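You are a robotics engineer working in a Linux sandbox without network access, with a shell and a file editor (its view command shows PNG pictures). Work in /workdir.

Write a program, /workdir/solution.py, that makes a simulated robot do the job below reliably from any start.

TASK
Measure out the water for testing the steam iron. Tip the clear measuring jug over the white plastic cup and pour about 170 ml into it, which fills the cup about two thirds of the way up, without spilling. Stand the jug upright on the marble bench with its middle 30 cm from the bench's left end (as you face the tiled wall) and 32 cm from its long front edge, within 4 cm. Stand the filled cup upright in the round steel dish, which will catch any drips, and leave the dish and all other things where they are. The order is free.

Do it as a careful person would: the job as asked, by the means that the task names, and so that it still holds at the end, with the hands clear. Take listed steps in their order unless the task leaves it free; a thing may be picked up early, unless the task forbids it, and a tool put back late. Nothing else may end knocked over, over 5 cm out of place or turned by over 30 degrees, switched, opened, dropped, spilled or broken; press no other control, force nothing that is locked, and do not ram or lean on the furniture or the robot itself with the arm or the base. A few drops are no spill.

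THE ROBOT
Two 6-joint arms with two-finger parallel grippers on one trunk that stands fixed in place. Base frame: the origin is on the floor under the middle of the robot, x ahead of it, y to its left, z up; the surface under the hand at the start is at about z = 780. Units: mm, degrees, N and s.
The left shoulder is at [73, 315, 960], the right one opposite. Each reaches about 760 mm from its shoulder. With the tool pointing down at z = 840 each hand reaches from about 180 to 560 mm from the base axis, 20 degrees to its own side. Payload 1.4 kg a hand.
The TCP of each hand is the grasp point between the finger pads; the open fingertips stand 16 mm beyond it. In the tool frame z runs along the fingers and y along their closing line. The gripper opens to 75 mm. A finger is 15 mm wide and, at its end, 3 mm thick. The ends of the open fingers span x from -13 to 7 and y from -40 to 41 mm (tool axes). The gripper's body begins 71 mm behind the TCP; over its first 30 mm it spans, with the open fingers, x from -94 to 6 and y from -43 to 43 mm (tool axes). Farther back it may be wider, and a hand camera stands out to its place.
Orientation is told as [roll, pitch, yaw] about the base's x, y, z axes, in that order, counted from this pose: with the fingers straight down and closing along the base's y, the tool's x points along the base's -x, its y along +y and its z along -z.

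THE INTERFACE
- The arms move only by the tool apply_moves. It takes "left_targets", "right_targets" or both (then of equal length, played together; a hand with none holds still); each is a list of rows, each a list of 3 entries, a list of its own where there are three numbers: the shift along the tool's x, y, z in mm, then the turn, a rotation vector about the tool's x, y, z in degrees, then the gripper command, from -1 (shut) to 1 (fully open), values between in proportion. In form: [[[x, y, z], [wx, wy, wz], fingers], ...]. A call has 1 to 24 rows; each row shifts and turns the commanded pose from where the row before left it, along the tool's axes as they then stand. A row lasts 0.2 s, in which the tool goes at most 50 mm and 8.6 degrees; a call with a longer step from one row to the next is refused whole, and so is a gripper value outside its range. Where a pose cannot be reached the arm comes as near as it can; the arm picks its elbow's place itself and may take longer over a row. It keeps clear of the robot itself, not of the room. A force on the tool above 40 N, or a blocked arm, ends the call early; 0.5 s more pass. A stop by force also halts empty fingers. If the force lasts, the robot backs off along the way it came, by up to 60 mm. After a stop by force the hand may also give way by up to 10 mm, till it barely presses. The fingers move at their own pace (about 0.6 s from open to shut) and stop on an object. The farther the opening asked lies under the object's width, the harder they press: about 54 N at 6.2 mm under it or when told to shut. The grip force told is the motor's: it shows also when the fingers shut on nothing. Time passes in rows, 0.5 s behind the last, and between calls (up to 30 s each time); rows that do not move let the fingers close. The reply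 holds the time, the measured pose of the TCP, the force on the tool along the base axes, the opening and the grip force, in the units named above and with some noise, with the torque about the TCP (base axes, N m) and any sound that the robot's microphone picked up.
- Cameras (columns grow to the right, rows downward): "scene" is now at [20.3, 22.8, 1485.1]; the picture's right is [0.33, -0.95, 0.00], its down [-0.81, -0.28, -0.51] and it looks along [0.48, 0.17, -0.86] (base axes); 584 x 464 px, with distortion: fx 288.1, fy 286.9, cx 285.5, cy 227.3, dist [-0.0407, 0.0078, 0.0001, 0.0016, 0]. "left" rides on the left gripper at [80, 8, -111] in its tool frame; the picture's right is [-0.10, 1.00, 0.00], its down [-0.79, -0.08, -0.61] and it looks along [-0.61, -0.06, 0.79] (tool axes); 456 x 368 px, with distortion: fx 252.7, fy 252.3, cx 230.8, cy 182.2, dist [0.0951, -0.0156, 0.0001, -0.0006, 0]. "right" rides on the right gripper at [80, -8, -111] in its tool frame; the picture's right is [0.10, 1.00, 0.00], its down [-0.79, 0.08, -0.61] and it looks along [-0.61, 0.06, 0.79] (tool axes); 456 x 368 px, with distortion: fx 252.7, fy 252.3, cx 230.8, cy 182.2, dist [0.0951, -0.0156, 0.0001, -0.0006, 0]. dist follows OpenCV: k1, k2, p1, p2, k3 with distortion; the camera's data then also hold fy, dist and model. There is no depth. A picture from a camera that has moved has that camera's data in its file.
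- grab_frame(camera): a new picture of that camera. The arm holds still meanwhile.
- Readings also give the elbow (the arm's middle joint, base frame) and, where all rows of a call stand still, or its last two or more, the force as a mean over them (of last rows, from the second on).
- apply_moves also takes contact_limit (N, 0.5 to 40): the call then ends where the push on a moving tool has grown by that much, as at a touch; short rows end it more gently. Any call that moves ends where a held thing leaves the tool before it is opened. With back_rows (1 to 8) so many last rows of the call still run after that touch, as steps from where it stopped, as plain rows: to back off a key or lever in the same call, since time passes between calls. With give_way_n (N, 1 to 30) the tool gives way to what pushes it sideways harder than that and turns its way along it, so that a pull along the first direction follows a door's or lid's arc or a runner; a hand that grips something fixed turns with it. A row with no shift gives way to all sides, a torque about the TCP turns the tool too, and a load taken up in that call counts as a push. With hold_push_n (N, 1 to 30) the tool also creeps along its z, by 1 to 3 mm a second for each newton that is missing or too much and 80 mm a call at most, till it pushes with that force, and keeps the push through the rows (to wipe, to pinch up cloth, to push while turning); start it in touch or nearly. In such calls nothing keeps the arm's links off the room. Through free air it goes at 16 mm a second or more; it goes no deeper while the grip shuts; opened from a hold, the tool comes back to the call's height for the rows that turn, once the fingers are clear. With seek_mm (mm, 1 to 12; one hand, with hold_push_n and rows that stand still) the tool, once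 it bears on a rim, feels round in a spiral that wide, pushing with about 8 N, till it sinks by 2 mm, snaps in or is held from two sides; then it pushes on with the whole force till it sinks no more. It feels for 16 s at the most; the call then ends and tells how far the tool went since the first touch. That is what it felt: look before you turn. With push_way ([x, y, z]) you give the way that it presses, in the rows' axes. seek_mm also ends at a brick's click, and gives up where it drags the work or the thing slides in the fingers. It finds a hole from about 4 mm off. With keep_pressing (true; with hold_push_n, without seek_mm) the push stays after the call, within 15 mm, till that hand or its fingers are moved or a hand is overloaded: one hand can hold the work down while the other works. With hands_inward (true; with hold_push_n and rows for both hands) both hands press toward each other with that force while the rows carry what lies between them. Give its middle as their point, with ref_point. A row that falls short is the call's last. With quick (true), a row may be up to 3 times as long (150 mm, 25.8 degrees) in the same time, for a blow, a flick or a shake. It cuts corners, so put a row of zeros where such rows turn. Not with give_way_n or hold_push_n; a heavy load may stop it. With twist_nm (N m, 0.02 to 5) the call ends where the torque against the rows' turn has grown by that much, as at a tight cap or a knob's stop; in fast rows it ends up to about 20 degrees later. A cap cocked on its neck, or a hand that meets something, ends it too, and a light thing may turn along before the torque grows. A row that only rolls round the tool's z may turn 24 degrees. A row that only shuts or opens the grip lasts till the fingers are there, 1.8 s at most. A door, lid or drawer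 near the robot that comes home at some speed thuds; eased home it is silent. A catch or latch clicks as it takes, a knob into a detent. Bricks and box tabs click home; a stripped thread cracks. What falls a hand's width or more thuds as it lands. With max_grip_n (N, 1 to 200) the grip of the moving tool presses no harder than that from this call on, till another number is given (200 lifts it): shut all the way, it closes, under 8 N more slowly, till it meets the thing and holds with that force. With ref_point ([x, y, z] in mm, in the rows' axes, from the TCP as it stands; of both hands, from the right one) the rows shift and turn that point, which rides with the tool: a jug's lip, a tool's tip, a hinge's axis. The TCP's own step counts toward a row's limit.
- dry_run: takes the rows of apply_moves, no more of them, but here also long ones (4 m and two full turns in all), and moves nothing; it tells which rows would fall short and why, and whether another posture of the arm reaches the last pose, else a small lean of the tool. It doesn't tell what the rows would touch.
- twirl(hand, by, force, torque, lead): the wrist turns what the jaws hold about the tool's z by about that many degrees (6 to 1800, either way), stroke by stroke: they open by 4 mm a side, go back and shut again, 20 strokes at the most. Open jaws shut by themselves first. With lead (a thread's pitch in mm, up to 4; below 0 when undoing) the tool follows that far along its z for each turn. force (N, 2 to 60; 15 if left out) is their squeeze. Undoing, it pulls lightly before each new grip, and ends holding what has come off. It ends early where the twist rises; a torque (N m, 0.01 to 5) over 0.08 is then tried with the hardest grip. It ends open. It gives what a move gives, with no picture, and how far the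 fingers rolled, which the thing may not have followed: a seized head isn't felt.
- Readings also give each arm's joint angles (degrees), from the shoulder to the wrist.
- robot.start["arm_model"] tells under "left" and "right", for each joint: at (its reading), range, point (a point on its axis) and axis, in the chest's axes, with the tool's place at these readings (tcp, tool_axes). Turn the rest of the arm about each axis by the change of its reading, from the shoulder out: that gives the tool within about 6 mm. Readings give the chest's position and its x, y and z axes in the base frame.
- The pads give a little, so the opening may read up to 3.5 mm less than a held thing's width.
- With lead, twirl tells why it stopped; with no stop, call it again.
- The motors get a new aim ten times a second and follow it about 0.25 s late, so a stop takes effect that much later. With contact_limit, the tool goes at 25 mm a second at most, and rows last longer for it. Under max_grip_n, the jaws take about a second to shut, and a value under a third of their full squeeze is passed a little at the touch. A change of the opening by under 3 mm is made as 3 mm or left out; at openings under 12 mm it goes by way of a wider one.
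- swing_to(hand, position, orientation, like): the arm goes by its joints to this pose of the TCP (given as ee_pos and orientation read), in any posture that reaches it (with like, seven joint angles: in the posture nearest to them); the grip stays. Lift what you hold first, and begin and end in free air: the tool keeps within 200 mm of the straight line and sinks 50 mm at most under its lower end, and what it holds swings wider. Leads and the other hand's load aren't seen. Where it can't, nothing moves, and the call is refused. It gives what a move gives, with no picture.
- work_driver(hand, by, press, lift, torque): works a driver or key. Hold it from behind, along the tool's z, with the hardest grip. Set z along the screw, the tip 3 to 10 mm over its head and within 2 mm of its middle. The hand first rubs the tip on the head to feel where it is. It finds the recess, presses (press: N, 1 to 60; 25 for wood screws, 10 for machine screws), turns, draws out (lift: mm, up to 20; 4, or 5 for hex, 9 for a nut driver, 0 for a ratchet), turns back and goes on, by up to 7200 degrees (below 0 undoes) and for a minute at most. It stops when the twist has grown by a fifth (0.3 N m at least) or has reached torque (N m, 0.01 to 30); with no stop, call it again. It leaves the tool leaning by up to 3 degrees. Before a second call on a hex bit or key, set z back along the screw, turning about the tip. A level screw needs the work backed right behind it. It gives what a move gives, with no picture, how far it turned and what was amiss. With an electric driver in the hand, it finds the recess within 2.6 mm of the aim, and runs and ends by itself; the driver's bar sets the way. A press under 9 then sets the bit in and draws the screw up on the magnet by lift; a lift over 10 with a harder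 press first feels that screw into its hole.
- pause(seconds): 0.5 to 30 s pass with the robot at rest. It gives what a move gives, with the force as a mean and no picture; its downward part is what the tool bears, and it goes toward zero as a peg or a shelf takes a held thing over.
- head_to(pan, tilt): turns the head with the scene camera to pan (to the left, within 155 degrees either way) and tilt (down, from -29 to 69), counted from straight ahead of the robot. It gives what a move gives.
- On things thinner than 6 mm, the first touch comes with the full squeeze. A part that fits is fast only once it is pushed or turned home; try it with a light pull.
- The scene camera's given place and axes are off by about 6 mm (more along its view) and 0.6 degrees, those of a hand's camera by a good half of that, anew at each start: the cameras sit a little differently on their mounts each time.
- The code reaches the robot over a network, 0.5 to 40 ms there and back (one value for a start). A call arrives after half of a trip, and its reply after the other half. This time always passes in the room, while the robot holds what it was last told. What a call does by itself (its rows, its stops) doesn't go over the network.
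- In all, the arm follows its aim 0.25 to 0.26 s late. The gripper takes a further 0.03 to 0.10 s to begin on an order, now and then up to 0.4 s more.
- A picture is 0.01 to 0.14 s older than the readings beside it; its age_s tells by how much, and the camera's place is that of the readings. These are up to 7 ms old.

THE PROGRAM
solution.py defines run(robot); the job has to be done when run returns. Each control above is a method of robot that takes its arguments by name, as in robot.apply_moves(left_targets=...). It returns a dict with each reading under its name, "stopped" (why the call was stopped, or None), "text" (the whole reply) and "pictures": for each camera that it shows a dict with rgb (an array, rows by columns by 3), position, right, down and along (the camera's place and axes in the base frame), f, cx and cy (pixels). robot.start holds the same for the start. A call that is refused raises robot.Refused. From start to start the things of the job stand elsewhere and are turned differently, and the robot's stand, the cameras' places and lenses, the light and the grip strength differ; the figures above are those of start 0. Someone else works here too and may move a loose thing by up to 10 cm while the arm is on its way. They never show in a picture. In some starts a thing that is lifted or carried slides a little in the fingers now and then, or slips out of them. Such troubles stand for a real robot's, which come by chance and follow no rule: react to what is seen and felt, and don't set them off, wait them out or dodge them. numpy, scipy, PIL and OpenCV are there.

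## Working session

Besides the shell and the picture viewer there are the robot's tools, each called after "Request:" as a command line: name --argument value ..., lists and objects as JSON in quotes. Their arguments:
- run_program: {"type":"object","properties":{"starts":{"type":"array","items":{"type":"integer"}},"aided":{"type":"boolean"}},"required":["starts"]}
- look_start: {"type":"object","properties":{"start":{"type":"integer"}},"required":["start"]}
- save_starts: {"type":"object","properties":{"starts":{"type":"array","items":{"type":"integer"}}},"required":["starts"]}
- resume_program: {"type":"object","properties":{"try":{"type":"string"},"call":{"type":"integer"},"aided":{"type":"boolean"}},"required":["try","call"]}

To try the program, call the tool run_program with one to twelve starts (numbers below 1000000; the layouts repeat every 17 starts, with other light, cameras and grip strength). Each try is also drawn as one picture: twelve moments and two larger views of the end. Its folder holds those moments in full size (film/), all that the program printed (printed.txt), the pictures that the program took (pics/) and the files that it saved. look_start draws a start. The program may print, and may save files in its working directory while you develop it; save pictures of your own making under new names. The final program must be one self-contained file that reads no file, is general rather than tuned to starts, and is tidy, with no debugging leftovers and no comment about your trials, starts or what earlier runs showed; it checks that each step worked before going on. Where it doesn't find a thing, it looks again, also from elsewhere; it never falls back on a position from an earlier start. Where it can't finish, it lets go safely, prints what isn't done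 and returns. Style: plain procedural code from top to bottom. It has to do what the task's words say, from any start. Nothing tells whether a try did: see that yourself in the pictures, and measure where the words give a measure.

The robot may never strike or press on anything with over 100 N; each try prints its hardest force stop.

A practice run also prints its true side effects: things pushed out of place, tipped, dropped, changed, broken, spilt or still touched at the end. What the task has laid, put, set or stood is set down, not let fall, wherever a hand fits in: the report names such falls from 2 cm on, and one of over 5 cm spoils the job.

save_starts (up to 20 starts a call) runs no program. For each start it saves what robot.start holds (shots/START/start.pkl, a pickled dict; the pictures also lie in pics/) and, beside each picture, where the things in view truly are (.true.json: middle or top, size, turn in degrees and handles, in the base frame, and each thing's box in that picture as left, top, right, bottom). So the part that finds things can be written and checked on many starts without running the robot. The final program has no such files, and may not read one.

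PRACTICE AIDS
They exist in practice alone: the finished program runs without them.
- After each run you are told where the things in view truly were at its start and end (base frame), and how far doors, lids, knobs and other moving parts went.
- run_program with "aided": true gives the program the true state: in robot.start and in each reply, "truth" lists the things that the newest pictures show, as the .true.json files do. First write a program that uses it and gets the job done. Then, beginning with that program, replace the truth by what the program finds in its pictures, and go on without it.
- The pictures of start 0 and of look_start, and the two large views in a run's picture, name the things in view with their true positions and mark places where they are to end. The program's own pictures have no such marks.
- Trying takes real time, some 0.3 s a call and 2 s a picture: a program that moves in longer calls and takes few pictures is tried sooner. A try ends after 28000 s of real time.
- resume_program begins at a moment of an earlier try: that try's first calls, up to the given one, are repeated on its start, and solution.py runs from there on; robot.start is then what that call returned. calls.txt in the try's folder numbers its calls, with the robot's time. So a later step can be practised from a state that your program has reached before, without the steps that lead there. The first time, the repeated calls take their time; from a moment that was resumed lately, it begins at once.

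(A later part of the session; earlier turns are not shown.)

```bash
cd /workdir/dev; cat core.py plan.py
```

```text
import itertools
import time

import numpy as np
import cv2
from scipy.spatial.transform import Rotation, Slerp

UP = np.array([0.0, 0.0, 1.0])
DOWNWARD = np.diag([-1.0, 1.0, -1.0])
HANDS = ('left', 'right')
RANDOM = np.random.default_rng(0)

# The arms: link lengths (mm), joint limits (degrees), stiffness (N m / rad) and friction (degrees).
ARM_BASE = {'left': np.array([60.0, 300.0, 960.0]), 'right': np.array([60.0, -300.0, 960.0])}
SHOULDER, UPPER_ARM, FOREARM, WRIST, HAND, HAND_OFFSET, ELBOW_ZERO = 20.0, 264.0, 252.2, 74.0, 166.3, 43.8, 13.8
JOINT_LOW = np.array([-148.0, -68.0, 28.0, -88.0, -88.0, -118.0])
JOINT_HIGH = np.array([148.0, 118.0, 175.0, 88.0, 88.0, 118.0])
STIFFNESS = np.array([80.0, 80.0, 80.0, 11.5, 11.0, 11.0])
FRICTION = np.array([0.2, 0.4, 0.3, 0.3, 0.25, 0.3])
LOAD_FRICTION = 0.2
CAMERA_IN_TOOL = {'left': np.array([80.0, 8.0, -111.0]), 'right': np.array([80.0, -8.0, -111.0])}


class Trouble(Exception):
    """A step did not work."""


# ---------------------------------------------------------------- geometry

def turn(axis, degrees):
    axis = np.asarray(axis, float)
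    return Rotation.from_rotvec(axis / np.linalg.norm(axis) * np.radians(degrees)).as_matrix()


def way(degrees):
    """The level unit vector with this heading."""
    return np.array([np.cos(np.radians(degrees)), np.sin(np.radians(degrees)), 0.0])


def heading(vector):
    return float(np.degrees(np.arctan2(vector[1], vector[0])))


def wrap(degrees):
    return (degrees + 180.0) % 360.0 - 180.0


def flat(vector):
    return float(np.hypot(vector[0], vector[1]))


def tool_axes(toward, lean):
    """The tool leaning from straight down toward a heading, its camera underneath."""
    return turn(UP, toward) @ turn([0, 1, 0], -lean) @ DOWNWARD


def ease(t):
    t = np.clip(t, 0.0, 1.0)
    return t * t * (3.0 - 2.0 * t)


# ---------------------------------------------------------------- arm model

def joints_for(hand, point, axes):
    """The joint angles for a tool pose, and the room left to the nearest limit (below 0: out of reach)."""
    along, side = axes[:, 2], axes[:, 0]
    wrist = point - HAND * along - HAND_OFFSET * side - ARM_BASE[hand]
    swing = heading(wrist)
    out, across = way(swing), way(swing + 90.0)
    pitch = np.arctan2(-along[2], along @ out)
    r, z = flat(wrist) - SHOULDER - WRIST * np.cos(pitch), wrist[2] + WRIST * np.sin(pitch)
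    span = np.hypot(r, z)
    d = np.clip(span, 30.0, UPPER_ARM + FOREARM - 1e-6)
    lift = np.arctan2(z, r) + np.arccos((UPPER_ARM ** 2 + d ** 2 - FOREARM ** 2) / (2 * UPPER_ARM * d))
    bend = np.pi - np.arccos((UPPER_ARM ** 2 + FOREARM ** 2 - d ** 2) / (2 * UPPER_ARM * FOREARM))
    unrolled = -(np.sin(pitch) * out + np.cos(pitch) * UP)
    roll = np.arctan2(np.cross(unrolled, side) @ along, unrolled @ side)
    q = np.array([swing, 90.0 - np.degrees(lift), np.degrees(bend) + ELBOW_ZERO, np.degrees(pitch + lift - bend) - ELBOW_ZERO,
                  np.degrees(np.arcsin(np.clip(along @ across, -1, 1))), np.degrees(roll)])
    return q, min(np.min(q - JOINT_LOW), np.min(JOINT_HIGH - q), (UPPER_ARM + FOREARM - span) / 2.0)


def arm_chain(hand, q):
    """The tool pose at these joint angles, and a point on each joint with its axis."""
    out, across = way(q[0]), way(q[0] + 90.0)
    lift = np.radians(90.0 - q[1])
    fore = lift - np.radians(q[2] - ELBOW_ZERO)
    pitch, side_turn, roll = np.radians(q[3] + ELBOW_ZERO) - fore, np.radians(q[4]), np.radians(q[5])
    shoulder = ARM_BASE[hand] + SHOULDER * out
    elbow = shoulder + UPPER_ARM * (np.cos(lift) * out + np.sin(lift) * UP)
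    cuff = elbow + FOREARM * (np.cos(fore) * out + np.sin(fore) * UP)
    forward, unrolled = np.cos(pitch) * out - np.sin(pitch) * UP, -(np.sin(pitch) * out + np.cos(pitch) * UP)
    wrist = cuff + WRIST * forward
    along = np.cos(side_turn) * forward + np.sin(side_turn) * across
    side = np.cos(roll) * unrolled + np.sin(roll) * np.cross(along, unrolled)
    points = np.array([ARM_BASE[hand], shoulder, elbow, cuff, wrist, wrist])
    point = wrist + HAND * along + HAND_OFFSET * side
    axes = np.column_stack([side, np.cross(along, side), along])
    return point, axes, points, np.array([UP, across, across, across, -unrolled, along])


def command_for(hand, q):
    """The tool pose to ask for at these joint angles, kept a little inside their range."""
    return arm_chain(hand, np.clip(q, JOINT_LOW + 3.0, JOINT_HIGH - 3.0))[:2]


def sag(hand, q, weight, centre):
    """How far each joint yields to a weight whose centre is given in the tool's axes."""
    point, axes, points, joint_axes = arm_chain(hand, q)
    torque = np.sum(joint_axes * np.cross(point + axes @ centre - points, -weight * UP), axis=1) / 1000.0
    return np.degrees(torque / STIFFNESS)


# ---------------------------------------------------------------- moving

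def read_pose(reading, hand):
    axes = Rotation.from_euler('xyz', reading[hand + '_orientation'], degrees=True).as_matrix() @ DOWNWARD
    return np.array(reading[hand + '_ee_pos'], float), axes


def new_arm(robot, hand):
    """What is kept about an arm: its last reading, the pose meant and commanded, what it bears, and how well it has to see."""
    pose = read_pose(robot.start, hand)
    return {'robot': robot, 'hand': hand, 'reading': robot.start, 'pose': pose, 'aim': pose, 'opening': 75.0,
            'trim': np.zeros(6), 'drag': np.zeros(6), 'offset': np.zeros(3),
            'weight': 0.0, 'centre': np.zeros(3), 'grip': None, 'slid': False, 'side': 1, 'bar': 1.0}


def measured(arm):
    return read_pose(arm['reading'], arm['hand'])


def send(arm, aims, **options):
    """Play commanded poses, one a row. Gives the reason if the robot stopped early."""
    rows, reached = [], []
    point, axes = arm['aim']
    fingers = float(np.clip(arm['opening'] / 37.5 - 1.0, -1.0, 1.0))
    for next_point, next_axes in aims:
        shift, spin = next_point - point, Rotation.from_matrix(axes.T @ next_axes).as_rotvec()
        parts = int(max(np.linalg.norm(shift) / 48.0, np.degrees(np.linalg.norm(spin)) / 8.3)) + 1
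        for _ in range(parts):
            rows.append([(axes.T @ shift / parts).tolist(), np.degrees(spin / parts).tolist(), fingers])
            point, axes = point + shift / parts, axes @ Rotation.from_rotvec(spin / parts).as_matrix()
            reached.append((point, axes))
    for first in range(0, len(rows), 24):
        arm['reading'] = arm['robot'].apply_moves(**{arm['hand'] + '_targets': rows[first:first + 24]}, **options)
        arm['aim'] = reached[min(first + 24, len(rows)) - 1]
        if arm['reading']['stopped']:
            return arm['reading']['stopped']
    return None


def swing_to(arm, aim):
    """Command a pose outright, by the joints. Gives the reason if the robot stopped early."""
    angles = Rotation.from_matrix(aim[1] @ DOWNWARD).as_euler('xyz', degrees=True)
    arm['reading'] = arm['robot'].swing_to(hand=arm['hand'], position=aim[0].tolist(), orientation=angles.tolist(),
                                           like=arm['reading'][arm['hand'] + '_joint angles'])
    arm['aim'] = aim
    return arm['reading']['stopped']


def width(arm):
    return arm['reading'][arm['hand'] + '_width']


def holds(arm):
    """Whether the thing that the hand has taken is still between its fingers."""
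    return arm['grip'] is not None and width(arm) > arm['grip'] / 2.0


def check(arm, stopped):
    """After a move: where the held thing has shifted, feel again whether it is still held; report a loss or a stop of the arm."""
    if arm['grip'] is not None and abs(width(arm) - arm['grip']) > 0.8 + arm['grip'] / 70.0 and not arm['slid']:
        note('WIDTH', arm['grip'], width(arm), arm['reading'][arm['hand'] + '_gripper_force'], measured(arm)[0] - arm['pose'][0])  #dbg
        arm['slid'], arm['reading'] = True, arm['robot'].pause(seconds=0.6)
        note('  then', width(arm), arm['reading'][arm['hand'] + '_gripper_force'], measured(arm)[0] - arm['pose'][0])  #dbg
    lost = arm['grip'] is not None and not holds(arm)
    if lost:
        arm['grip'], arm['weight'], arm['trim'] = None, 0.0, np.zeros(6)
    if lost or stopped:
        arm['pose'] = measured(arm)
        q = joints_for(arm['hand'], *arm['pose'])[0]
        swing_to(arm, command_for(arm['hand'], q - sag(arm['hand'], q, arm['weight'], arm['centre'])))
        raise Trouble('the %s hand %s' % (arm['hand'], 'lost its hold' if lost else 'was stopped: ' + stopped))


def follow(arm, poses, learn=True):
    """Lead the tool through poses, one a row, allowing for sag and friction."""
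    hand = arm['hand']
    last = joints_for(hand, *measured(arm))[0]
    drag, aims = np.zeros(6), []
    for pose in poses:
        q = joints_for(hand, *pose)[0]
        moving = np.abs(q - last) > 0.12
        drag[moving], last[moving] = np.sign(q - last)[moving], q[moving]
        yields = sag(hand, q, arm['weight'], arm['centre'])
        rest = q - yields + arm['trim']
        aims.append(command_for(hand, rest + drag * (FRICTION + LOAD_FRICTION * np.abs(yields))))
    arm['pose'] = poses[-1]
    check(arm, send(arm, aims + [aims[-1], command_for(hand, rest)]))
    if learn and np.abs(joints_for(hand, *measured(arm))[0] - joints_for(hand, *command_for(hand, q))[0]).max() > 5.0:
        note('ANCHOR', hand, joints_for(hand, *measured(arm))[0] - q)  #dbg
        bear(arm, poses[-1], False)
    elif learn:
        arm['trim'] = np.clip(arm['trim'] + 0.7 * np.abs(drag) * (q - joints_for(hand, *measured(arm))[0]), -3.0, 3.0)


def bear(arm, pose, learn=True):
    """Swing the arm by its joints to a pose near by, allowing for sag and friction; this suits a heavy load."""
    hand = arm['hand']
    q = joints_for(hand, *pose)[0]
    step = q - joints_for(hand, *arm['pose'])[0]
    arm['drag'] = np.where(np.abs(step) > 0.12, np.sign(step), arm['drag'])
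    yields = sag(hand, q, arm['weight'], arm['centre'])
    slack = 0.4 * (FRICTION + LOAD_FRICTION * np.abs(yields))
    stopped = swing_to(arm, command_for(hand, q - yields + arm['trim'] + arm['drag'] * slack))
    arm['pose'] = pose
    check(arm, stopped)
    if learn:
        miss = q - joints_for(hand, *measured(arm))[0]
        arm['trim'] = np.clip(arm['trim'] + 0.5 * (miss - np.clip(miss, -slack, slack)), -4.0, 4.0)


def line(start, end, speed=25.0, spin=5.0):
    """Poses on a straight line, eased at both ends; speed and spin are a row's mean step."""
    rotvec = Rotation.from_matrix(start[1].T @ end[1]).as_rotvec()
    count = int(max(np.linalg.norm(end[0] - start[0]) / speed, np.degrees(np.linalg.norm(rotvec)) / spin)) + 1
    return [(start[0] + t * (end[0] - start[0]), start[1] @ Rotation.from_rotvec(t * rotvec).as_matrix())
            for t in ease(np.arange(1, count + 1) / count)]


def arc(hand, start, end):
    """Poses on the way that the joints take when they all turn evenly."""
    first, last = joints_for(hand, *start)[0], joints_for(hand, *end)[0]
    count = int(np.abs(last - first).max() / 4.5) + 1
    return [arm_chain(hand, first + t * (last - first))[:2] for t in ease(np.arange(1, count + 1) / count)]


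def glide(arm, pose, speed):
    """Go straight to a pose, and correct until the readings agree with it."""
    follow(arm, line(arm['pose'], pose, speed))
    for _ in range(3):
        if np.linalg.norm(measured(arm)[0] - pose[0]) > 2.0:
            follow(arm, [pose])


def set_fingers(arm, opening, **options):
    arm['opening'] = opening
    send(arm, [arm['aim']] * 5, **options)


# ---------------------------------------------------------------- planning

BENCH_Z = 780.0
WHY = {}  #dbg
CUP_HEIGHT, CUP_TOP, CUP_FOOT, CUP_FLOOR = 100.0, 37.0, 28.0, 5.4
DISH_HEIGHT, DISH_TOP, DISH_FLOOR = 42.0, 75.0, 14.0
LIP, GRIP_POINT, JUG_CENTRE = np.array([73.5, 0.0, 145.0]), np.array([-92.0, 0.0, 72.0]), np.array([5.0, 0.0, 42.0])
JUG_MIDDLE, JUG_PIVOT, JUG_LEAN, JUG_LIFT, GRIP_FLEX = 6.0, 45.0, 70.0, 37.0, 5.0
CAMERA_AXES = {'left': np.array([[-0.10, 1.0, 0.0], [-0.79, -0.08, -0.61], [-0.61, -0.06, 0.79]]),
               'right': np.array([[0.10, 1.0, 0.0], [-0.79, 0.08, -0.61], [-0.61, 0.06, 0.79]])}
# Balls (x, y, z, radius) that cover the hand, in the tool's axes, and the jug, in its own.
HAND_BALLS = np.array([[0, 0, 0, 20], [-15, 25, -35, 25], [-15, -25, -35, 25], [-19, 20, -88, 35], [-19, -20, -88, 35],
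                       [-69, 20, -88, 35], [-69, -20, -88, 35], [-44, 0, -135, 46], [80, 0, -111, 18], [40, 0, -118, 14]], float)
JUG_BALLS = np.array([[0, 0, 55, 55], [3, 0, 105, 64], [-90, 0, 50, 15]]
                     + [[*(32 * way(angle)[:2]), 15, 19] for angle in range(0, 360, 60)], float)


def jug_axes(spout, tilt):
    return turn(UP, spout) @ turn([0, 1, 0], tilt)


def holding(jug, side, flex=GRIP_FLEX):
    """The tool pose that holds the jug (foot, spout heading, tilt) by its handle; the soft pads let it hang by flex."""
    foot, spout, tilt = jug
    return foot + jug_axes(spout, tilt) @ GRIP_POINT, jug_axes(spout, tilt - flex) @ tool_axes(-90.0 * side, JUG_LEAN)


def held_jug(pose, side):
    """The jug (foot, spout heading, tilt) that the tool holds at this pose."""
    spout = (pose[1] @ holding((np.zeros(3), 0.0, 0.0), side)[1].T)[:, 0]
    axes = jug_axes(heading(spout), np.degrees(np.arcsin(-spout[2])))
    return pose[0] - axes @ GRIP_POINT, heading(spout), np.degrees(np.arcsin(-spout[2]))


def pouring(cup, spout, tilt, near=1.0):
    """The jug with its lip over the cup and its wall clear of the rim, or, with near below 1, still short of that and higher."""
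    slope = np.radians(tilt + 10.0)
    height = (34.0 * np.cos(slope) + 14.0) / np.sin(slope) + 20.0 * (1.0 - near)
    lip = cup + (CUP_HEIGHT + height) * UP - (45.0 - 42.0 * near) * way(spout)
    return lip - jug_axes(spout, tilt) @ LIP, spout, tilt


def parked(hand, swing, reach=230.0):
    return ARM_BASE[hand] + reach * way(swing) + 50.0 * UP, tool_axes(swing, 25.0)


def raised(pose, rise):
    return pose[0] + rise * UP, pose[1]


def drawn_back(pose, distance):
    return pose[0] - distance * way(heading(pose[1][:, 2])), pose[1]


def view_pose(hand, target, bearing, elevation, distance, spot=(0.0, -0.22), roll=0.0):
    """The tool pose from which the hand's camera has the target at this spot of its picture."""
    sight = np.cos(np.radians(elevation)) * way(bearing) - np.sin(np.radians(elevation)) * UP
    left = turn(sight, roll) @ way(bearing + 90.0)
    ray = np.array([spot[0], spot[1], 1.0]) @ CAMERA_AXES[hand]
    ray /= np.linalg.norm(ray)
    across = np.array([0.0, 1.0, 0.0]) - ray[1] * ray
    across /= np.linalg.norm(across)
    axes = np.column_stack([sight, left, np.cross(sight, left)]) @ np.array([ray, across, np.cross(ray, across)])
    return target - distance * sight - axes @ CAMERA_IN_TOOL[hand], axes


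def placed(balls, point, axes):
    return np.column_stack([point + balls[:, :3] @ axes.T, balls[:, 3]])


def arm_balls(hand, pose):
    _, _, elbow, cuff, wrist, _ = arm_chain(hand, joints_for(hand, *pose)[0])[2]
< truncated lines 324-358 >
...r its command, and how far the wrist sags."""
    q, room = joints_for('left', *pose)
    yields = sag('left', q, weight, centre)
    return min(room, joints_for('left', *arm_chain('left', q - yields)[:2])[1]), abs(yields[3])


def jug_load_centre(side):
    return tool_axes(-90.0 * side, JUG_LEAN).T @ (JUG_CENTRE - GRIP_POINT)


def feasible(options, least_room=-6.0):
    """Those of the options (merit, room, gap, plan) that the arm can reach without touching anything."""
    return [option for option in options if option[1] > least_room and option[2] > -10.0]


def best_plan(options, failing, least_room=-6.0):
    """The feasible plan with the most merit."""
    options = feasible(options, least_room)
    if not options:
        raise Trouble(failing)
    return max(options, key=lambda option: option[0])[3]


def plan_travel(hand, start, goal, things):
    """Poses that take the empty hand to a goal: up, across and down, no higher than is needed to clear the things well."""
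    best = (-np.inf, None)
    for height in (900.0, 945.0, 990.0, 1035.0):
        first, last = [raised(pose, max(height - pose[0][2], 0.0)) for pose in (start, goal)]
        across = arc(hand, first, last)
        gap = gap_to(np.vstack([arm_balls(hand, pose) for pose in across]), things)
        room = min(joints_for(hand, *first)[1], joints_for(hand, *last)[1], 2.0)
        merit = 0.75 * min(gap, 35.0) + 0.25 * min(gap, 70.0) + 3.0 * room - height / 50.0
        if merit > best[0]:
            best = (merit, line(start, first, 20.0) + across + line(last, goal, 15.0))
    return best[1]


def plan_look(hand, target, scene):
    """A pose from which a hand's camera looks down on a point and all round it; it varies from one look to the next."""
    options = []
    for off, elevation, distance in itertools.product(range(-40, 41, 10), (28, 36, 44, 52, 60), (250, 290, 330, 370)):
        pose = view_pose(hand, target, heading(target - ARM_BASE[hand]) + off, elevation, distance, (0.0, -0.42))
        room, gap = joints_for(hand, *pose)[1], gap_to(arm_balls(hand, pose), obstacles(scene, 'cup', 'dish', 'jug'))
        odd = abs(off) / 10.0 + abs(elevation - 52.0) / 3.0 + abs(distance - 290.0) / 20.0
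        options.append((2.0 * min(room, 10.0) + min(gap, 30.0) - odd + 4.0 * RANDOM.random(), room, gap - 20.0, pose))
    return best_plan(options, 'the %s hand finds no place to look from' % hand)


def standoff(hand, pose):
    """How far back from a hold the hand first looks: as far as the arm can draw in."""
    return next((back for back in (80.0, 72.0, 64.0) if joints_for(hand, *drawn_back(pose, back))[1] > 5.0), 58.0)


def handle_options(scene, sides):
    """The options of taking the jug's handle from these sides: 1 with the spout to the hand's left, -1 with it to the right."""
    options = []
    for side in sides:
        pose = holding((scene['jug'], scene['spout'], 0.0), side, 0.0)
        poses = [pose, drawn_back(pose, 60.0)]
        room = min(joints_for('left', *pose)[1] for pose in poses)
        gap = gap_to(np.vstack([arm_balls('left', pose) for pose in poses]), obstacles(scene, 'cup', 'dish'))
        options.append((room + min(gap, 20.0), room, gap, side))
    return options


def plan_turn(scene, sides):
    """Poses in which the shut fingers come down beside the jug's handle and push it round till it can be taken from one of the sides.

    A jug that is pushed so turns about the edge of its foot under the spout.
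    """
    pivot, options = scene['jug'] + JUG_PIVOT * way(scene['spout']), []
    body = np.array([[*scene['jug'][:2], 70.0, BENCH_Z + LIP[2], 0.0]])
    for sense, by, lean in itertools.product((1, -1), range(30, 171, 20), (10.0, 20.0, 30.0)):
        steps = [(-28.0, 152.0), (-24.0, 142.0)] + [(angle, 133.0) for angle in range(-18, by - 7, 4)] + [(by - 18.0, 143.0)]
        points = [pivot - radius * way(scene['spout'] + sense * angle) + 115.0 * UP for angle, radius in steps]
        poses = [(point, tool_axes(heading(point - ARM_BASE['left']), lean)) for point in points]
        jugs = [(pivot - JUG_PIVOT * way(spout), spout, 0.0) for spout in scene['spout'] + sense * np.linspace(0.0, by, 8)]
        _, room, gap, _ = max(handle_options(dict(scene, jug=jugs[-1][0], spout=jugs[-1][1]), sides))
        balls = [arm_balls('left', pose) for pose in poses]
        inward = min((jug[0] - scene['corner']) @ way(scene['depth'] - angle) for jug in jugs[1:] for angle in (0.0, 90.0))
        gap = min(gap, gap_to(np.vstack(balls + [jug_balls(jug) for jug in jugs[1:]]), obstacles(scene, 'cup', 'dish')),
                  gap_to(np.vstack([chain[3:] for chain in balls]), body), inward - 55.0)
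        room = min(room - 10.0, *[joints_for('left', *pose)[1] for pose in poses + [raised(poses[0], 60.0)]])
        options.append((min(room, 15.0) + min(gap, 25.0) - by / 15.0, room, gap - 15.0, poses))
        WHY[id(poses)] = (sense * by, lean, round(room), round(gap), jugs[-1][0], jugs[-1][1])  #dbg
    return best_plan(options, 'the jug cannot be turned', 0.0)


def open_share(cup, jug, eye):
    """The share of the cup's inner wall, where the water is to rise, that an eye sees past the jug."""
    ring = np.array([way(angle) for angle in range(0, 360, 20)])
    hull = jug[0] + np.vstack([58.0 * ring + 145.0 * UP, 52.0 * ring + 60.0 * UP, LIP]) @ jug_axes(*jug[1:]).T
    wall = np.array([cup + 32.0 * way(heading(cup - eye) + angle) + height * UP
                     for angle in range(-60, 61, 20) for height in (58.0, 74.0)])
    drop = cup[2] + CUP_HEIGHT - eye[2]
    hull, wall = [np.float32(eye + (points - eye) * drop / (points[:, 2:] - eye[2]))[:, :2] for points in (hull, wall)]
    hull = cv2.convexHull(np.ascontiguousarray(hull))
    return np.mean([cv2.pointPolygonTest(hull, point.tolist(), True) < -3.0 and flat(point - cup[:2]) < CUP_TOP - 3.0
                    for point in wall])


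def plan_watch(cup, spout, side, tilt):
    """The best pose from which the right camera sees into the cup, and the jug beside it, with its merit."""
    jugs = [pouring(cup, spout, tilt - 17.0, 0.0), pouring(cup, spout, tilt - 8.0), pouring(cup, spout, tilt + 9.0)]
    taken = np.vstack([arm_balls('left', holding(jug, side)) for jug in jugs] + [jug_balls(jug) for jug in jugs])
    ring = np.array([way(angle) for angle in range(0, 360, 45)])
    cup_points = np.vstack([cup + CUP_HEIGHT * UP + 45.0 * ring, cup + 34.0 * ring])
    jug_points = jugs[0][0] + np.vstack([58.0 * ring + 145.0 * UP, 52.0 * ring + 70.0 * UP]) @ jug_axes(*jugs[0][1:]).T
    best = (-np.inf, None)
    for ahead, elevation, distance in itertools.product((15, 0, 30, -15, 45), (56, 51, 46), (290, 330, 250)):
        bearing = spout + side * (90.0 + ahead)
        eye = cup + CUP_HEIGHT * UP - distance * (np.cos(np.radians(elevation)) * way(bearing) - np.sin(np.radians(elevation)) * UP)
        sight = 25.0 * (open_share(cup, jugs[2], eye) - 1.0) - distance / 20.0 + elevation / 4.0 - abs(ahead - 20.0) / 15.0
        for spot, roll in itertools.product(((0.3, -0.3), (0.15, -0.4), (0.0, -0.45), (-0.3, -0.3)), range(-75, 76, 15)):
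            pose = view_pose('right', cup + CUP_HEIGHT * UP, bearing, elevation, distance, spot, roll)
            local = (np.vstack([cup_points, jug_points]) - eye) @ pose[1] @ CAMERA_AXES['right'].T
            x, y = local[:, 0] / local[:, 2], local[:, 1] / local[:, 2]
            free = (np.abs(x) < 0.8) & (y > -0.66) & (y < np.minimum(np.abs(x) - 0.19, 0.25))
            merit = sight + 30.0 * free[:8].mean() + 10.0 * free[8:16].mean() + 30.0 * min(free[16:].mean(), 0.75)
            room = joints_for('right', *pose)[1] if merit > best[0] else 0.0
            gap = gap_between(arm_balls('right', pose), taken) if room > 8.0 else 0.0
            merit += 0.8 * min(gap - 45.0, 0.0) + 0.3 * min(room - 16.0, 0.0)
            if gap > 22.0 and merit > best[0]:
                best = (merit, pose)
                WHY[round(spout)] = (round(merit), ahead, elevation, distance, spot, roll, round(room), round(gap), round(open_share(cup, jugs[2], eye), 2), free[:8].mean(), free[8:16].mean(), free[16:].mean())  #dbg
    return best


def plan_pour(scene, side, weight, tilt):
    """The spout's heading for pouring and the right hand's pose for watching it."""
    cup, options = scene['cup'], []
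    for off in range(-60, 11, 5):
        spout = heading(cup - ARM_BASE['left']) + off + 90.0 * side
        jugs = [pouring(cup, spout, tilt - 17.0, 0.0), pouring(cup, spout, tilt), pouring(cup, spout, tilt + 12.0)]
        rooms, sags = zip(*[loaded_room(holding(jug, side), weight, jug_load_centre(side)) for jug in jugs])
        gap = min(gap_to(np.vstack([arm_balls('left', holding(jug, side)), jug_balls(jug)]), obstacles(scene, 'dish')) for jug in jugs)
        if min(rooms) > 4.0 and gap > 5.0:
            options.append((2.0 * min(min(rooms) - 16.0, 0.0) + min(gap - 25.0, 0.0) - 4.0 * sags[0], spout))
    best = (-np.inf, None, None)
    for merit, spout in sorted(options, reverse=True):
        if merit + 54.0 > best[0]:
            sight, pose = plan_watch(cup, spout, side, tilt)
            best = max(best, (merit + sight, spout, pose), key=lambda plan: plan[0])
    if best[2] is None:
        raise Trouble('the cup stands where the jug cannot be tipped over it')
    return best[1:]


def jug_way(start, end, side, level, bulge):
    """Jug poses from start to end, upright at this level in between; the wrist swings about the arm's base, on a bulging way."""
    ends = []
    for jug in (start, end):
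        grip, toward = holding(jug, side)[0], jug[1] - 90.0 * side
        reach = grip - 140.0 * way(toward) - ARM_BASE['left']
        rise = grip[2] - BENCH_Z - GRIP_POINT[2] - level
        ends.append(np.array([heading(reach), flat(reach), wrap(toward - heading(reach)), rise, jug[2]]))
    jugs = []
    for t in np.linspace(0.0, 1.0, 25):
        swing, reach, off = ends[0][:3] + ease(t) * (ends[1][:3] - ends[0][:3]) + np.sin(np.pi * ease(t)) * np.array(bulge)
        rise, tilt = ease(1.0 - t / 0.35) * ends[0][3:] + ease((t - 0.65) / 0.35) * ends[1][3:]
        grip = ARM_BASE['left'] + reach * way(swing) + 140.0 * way(swing + off)
        grip[2], spout = BENCH_Z + GRIP_POINT[2] + level + rise, swing + off + 90.0 * side
        jugs.append((grip - jug_axes(spout, tilt) @ GRIP_POINT, spout, tilt))
    return jugs


def plan_carry(start, end, side, weight, things, other_arm):
    """Tool poses, a short step apart, that take the jug from start to end on a clear way: low over the bench, if there is one."""
    ways = itertools.product((JUG_LIFT, 80.0, 145.0), (0.0, 12.0, -12.0), (0.0, -35.0, -70.0, -105.0), (0.0, 20.0, 40.0, -20.0))
    ways = sorted((level / 4.0 + np.linalg.norm(np.divide(bulge, [12.0, 35.0, 20.0])), level, bulge) for level, *bulge in ways)
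    best = (-np.inf, None)
    for cost, level, bulge in ways:
        if 55.0 - cost < best[0]:
            break
        jugs = jug_way(start, end, side, level, bulge)
        balls = np.vstack([jug_balls(jug) for jug in jugs[3:-3]])
        if min(gap_to(balls, things), 35.0) + 20.0 - cost < best[0]:
            continue
        poses = [holding(jug, side) for jug in jugs]
        room = min(loaded_room(pose, weight, jug_load_centre(side))[0] for pose in poses[2:-2:2])
        balls = np.vstack([balls] + [arm_balls('left', pose) for pose in poses[4:-4:2]])
        gap = min(gap_to(balls, things), gap_between(balls, other_arm))
        merit = min(gap, 35.0) + min(gap - 20.0, 0.0) + 2.0 * min(room, 10.0) + 4.0 * min(room - 4.0, 0.0) - cost
        if merit > best[0]:
            best = (merit, poses)
            WHY['carry'] = 'L%d b%s gap%d room%d' % (level, [int(b) for b in bulge], gap, room)  #dbg
    return thinned(best[1], 40.0, 8.0)


def thinned(poses, step, spin):
    """A path's poses after the first, evenly spaced."""
    points, turns = np.array([pose[0] for pose in poses]), Rotation.from_matrix([pose[1] for pose in poses])
    angles = np.degrees((turns[1:] * turns[:-1].inv()).magnitude())
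    lengths = np.maximum(np.linalg.norm(np.diff(points, axis=0), axis=1) / step, angles / spin)
    marks = np.concatenate([[0.0], np.cumsum(lengths + 1e-6)])
    picks = np.linspace(0.0, marks[-1], int(marks[-1]) + 2)[1:]
    points = np.column_stack([np.interp(picks, marks, column) for column in points.T])
    return list(zip(points, Slerp(marks, turns)(picks).as_matrix()))


def plan_stand(scene, side, weight):
    """The jug standing at its place, turned so that the hand can draw back from it, and take it again with ease."""
    goal, options = scene['goal'], []
    for off in range(-60, 61, 5):
        spout = heading(goal - ARM_BASE['left']) + off + 90.0 * side
        jug = (goal + JUG_MIDDLE * way(spout), spout, 0.0)
        pose = holding(jug, side)
        back = drawn_back(pose, 70.0)
        room = loaded_room(raised(pose, 30.0), weight, jug_load_centre(side))[0]
        gap = gap_to(np.vstack([arm_balls('left', pose), arm_balls('left', back)]), obstacles(scene, 'cup', 'dish'))
        options.append((min(room, joints_for('left', *back)[1], 20.0) + min(gap, 35.0) - abs(off + 10.0 * side) / 10.0, jug))
    return max(options, key=lambda option: option[0])[1]


def cup_pose(foot, toward, lean, back=0.0):
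    """The right tool pose that holds the cup by its sides, or that stands back from there."""
    return foot + 55.0 * UP - (4.0 + back) * way(toward), tool_axes(toward, lean)


def plan_cup(scene):
    """The lean of the right tool, and its headings for taking the cup and for standing it in the dish."""
    plans = []
    for lean in (66.0, 58.0):
        ends = []
        for foot, others in ((scene['cup'], ('jug', 'dish')), (scene['dish'] + DISH_FLOOR * UP, ('jug',))):
            options = []
            for off in range(-70, 71, 5):
                toward = heading(foot - ARM_BASE['right']) + off
                poses = [cup_pose(foot + rise * UP, toward, lean, back) for back, rise in ((0, 0), (0, 80), (70, 0), (70, 60))]
                room = min(joints_for('right', *pose)[1] for pose in poses)
                gap = gap_to(np.vstack([arm_balls('right', pose) for pose in poses]), obstacles(scene, *others))
                options.append((min(room, 14.0) - 14.0 + 0.7 * min(gap - 25.0, 0.0) - abs(off) / 25.0, room, gap, toward))
            ends.append(max(options))
        merit, room, gap, _ = np.min(ends, axis=0)
        plans.append((merit + lean / 2.0, room, gap, (lean, ends[0][3], ends[1][3])))
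    return best_plan(plans, 'the cup or the dish is out of reach', -20.0)


def beside_dish(start, end, scene):
    """The last pose on the right tool's straight way over the bench at which the cup and the hand are still clear of the dish."""
    clear = start
    for pose in line(start, end, 8.0):
        if flat(pose[0] - end[0]) < DISH_TOP + CUP_TOP + 30.0 or gap_to(arm_balls('right', pose), obstacles(scene, 'dish')) < 15.0:
            break
        clear = pose
    return clear
```

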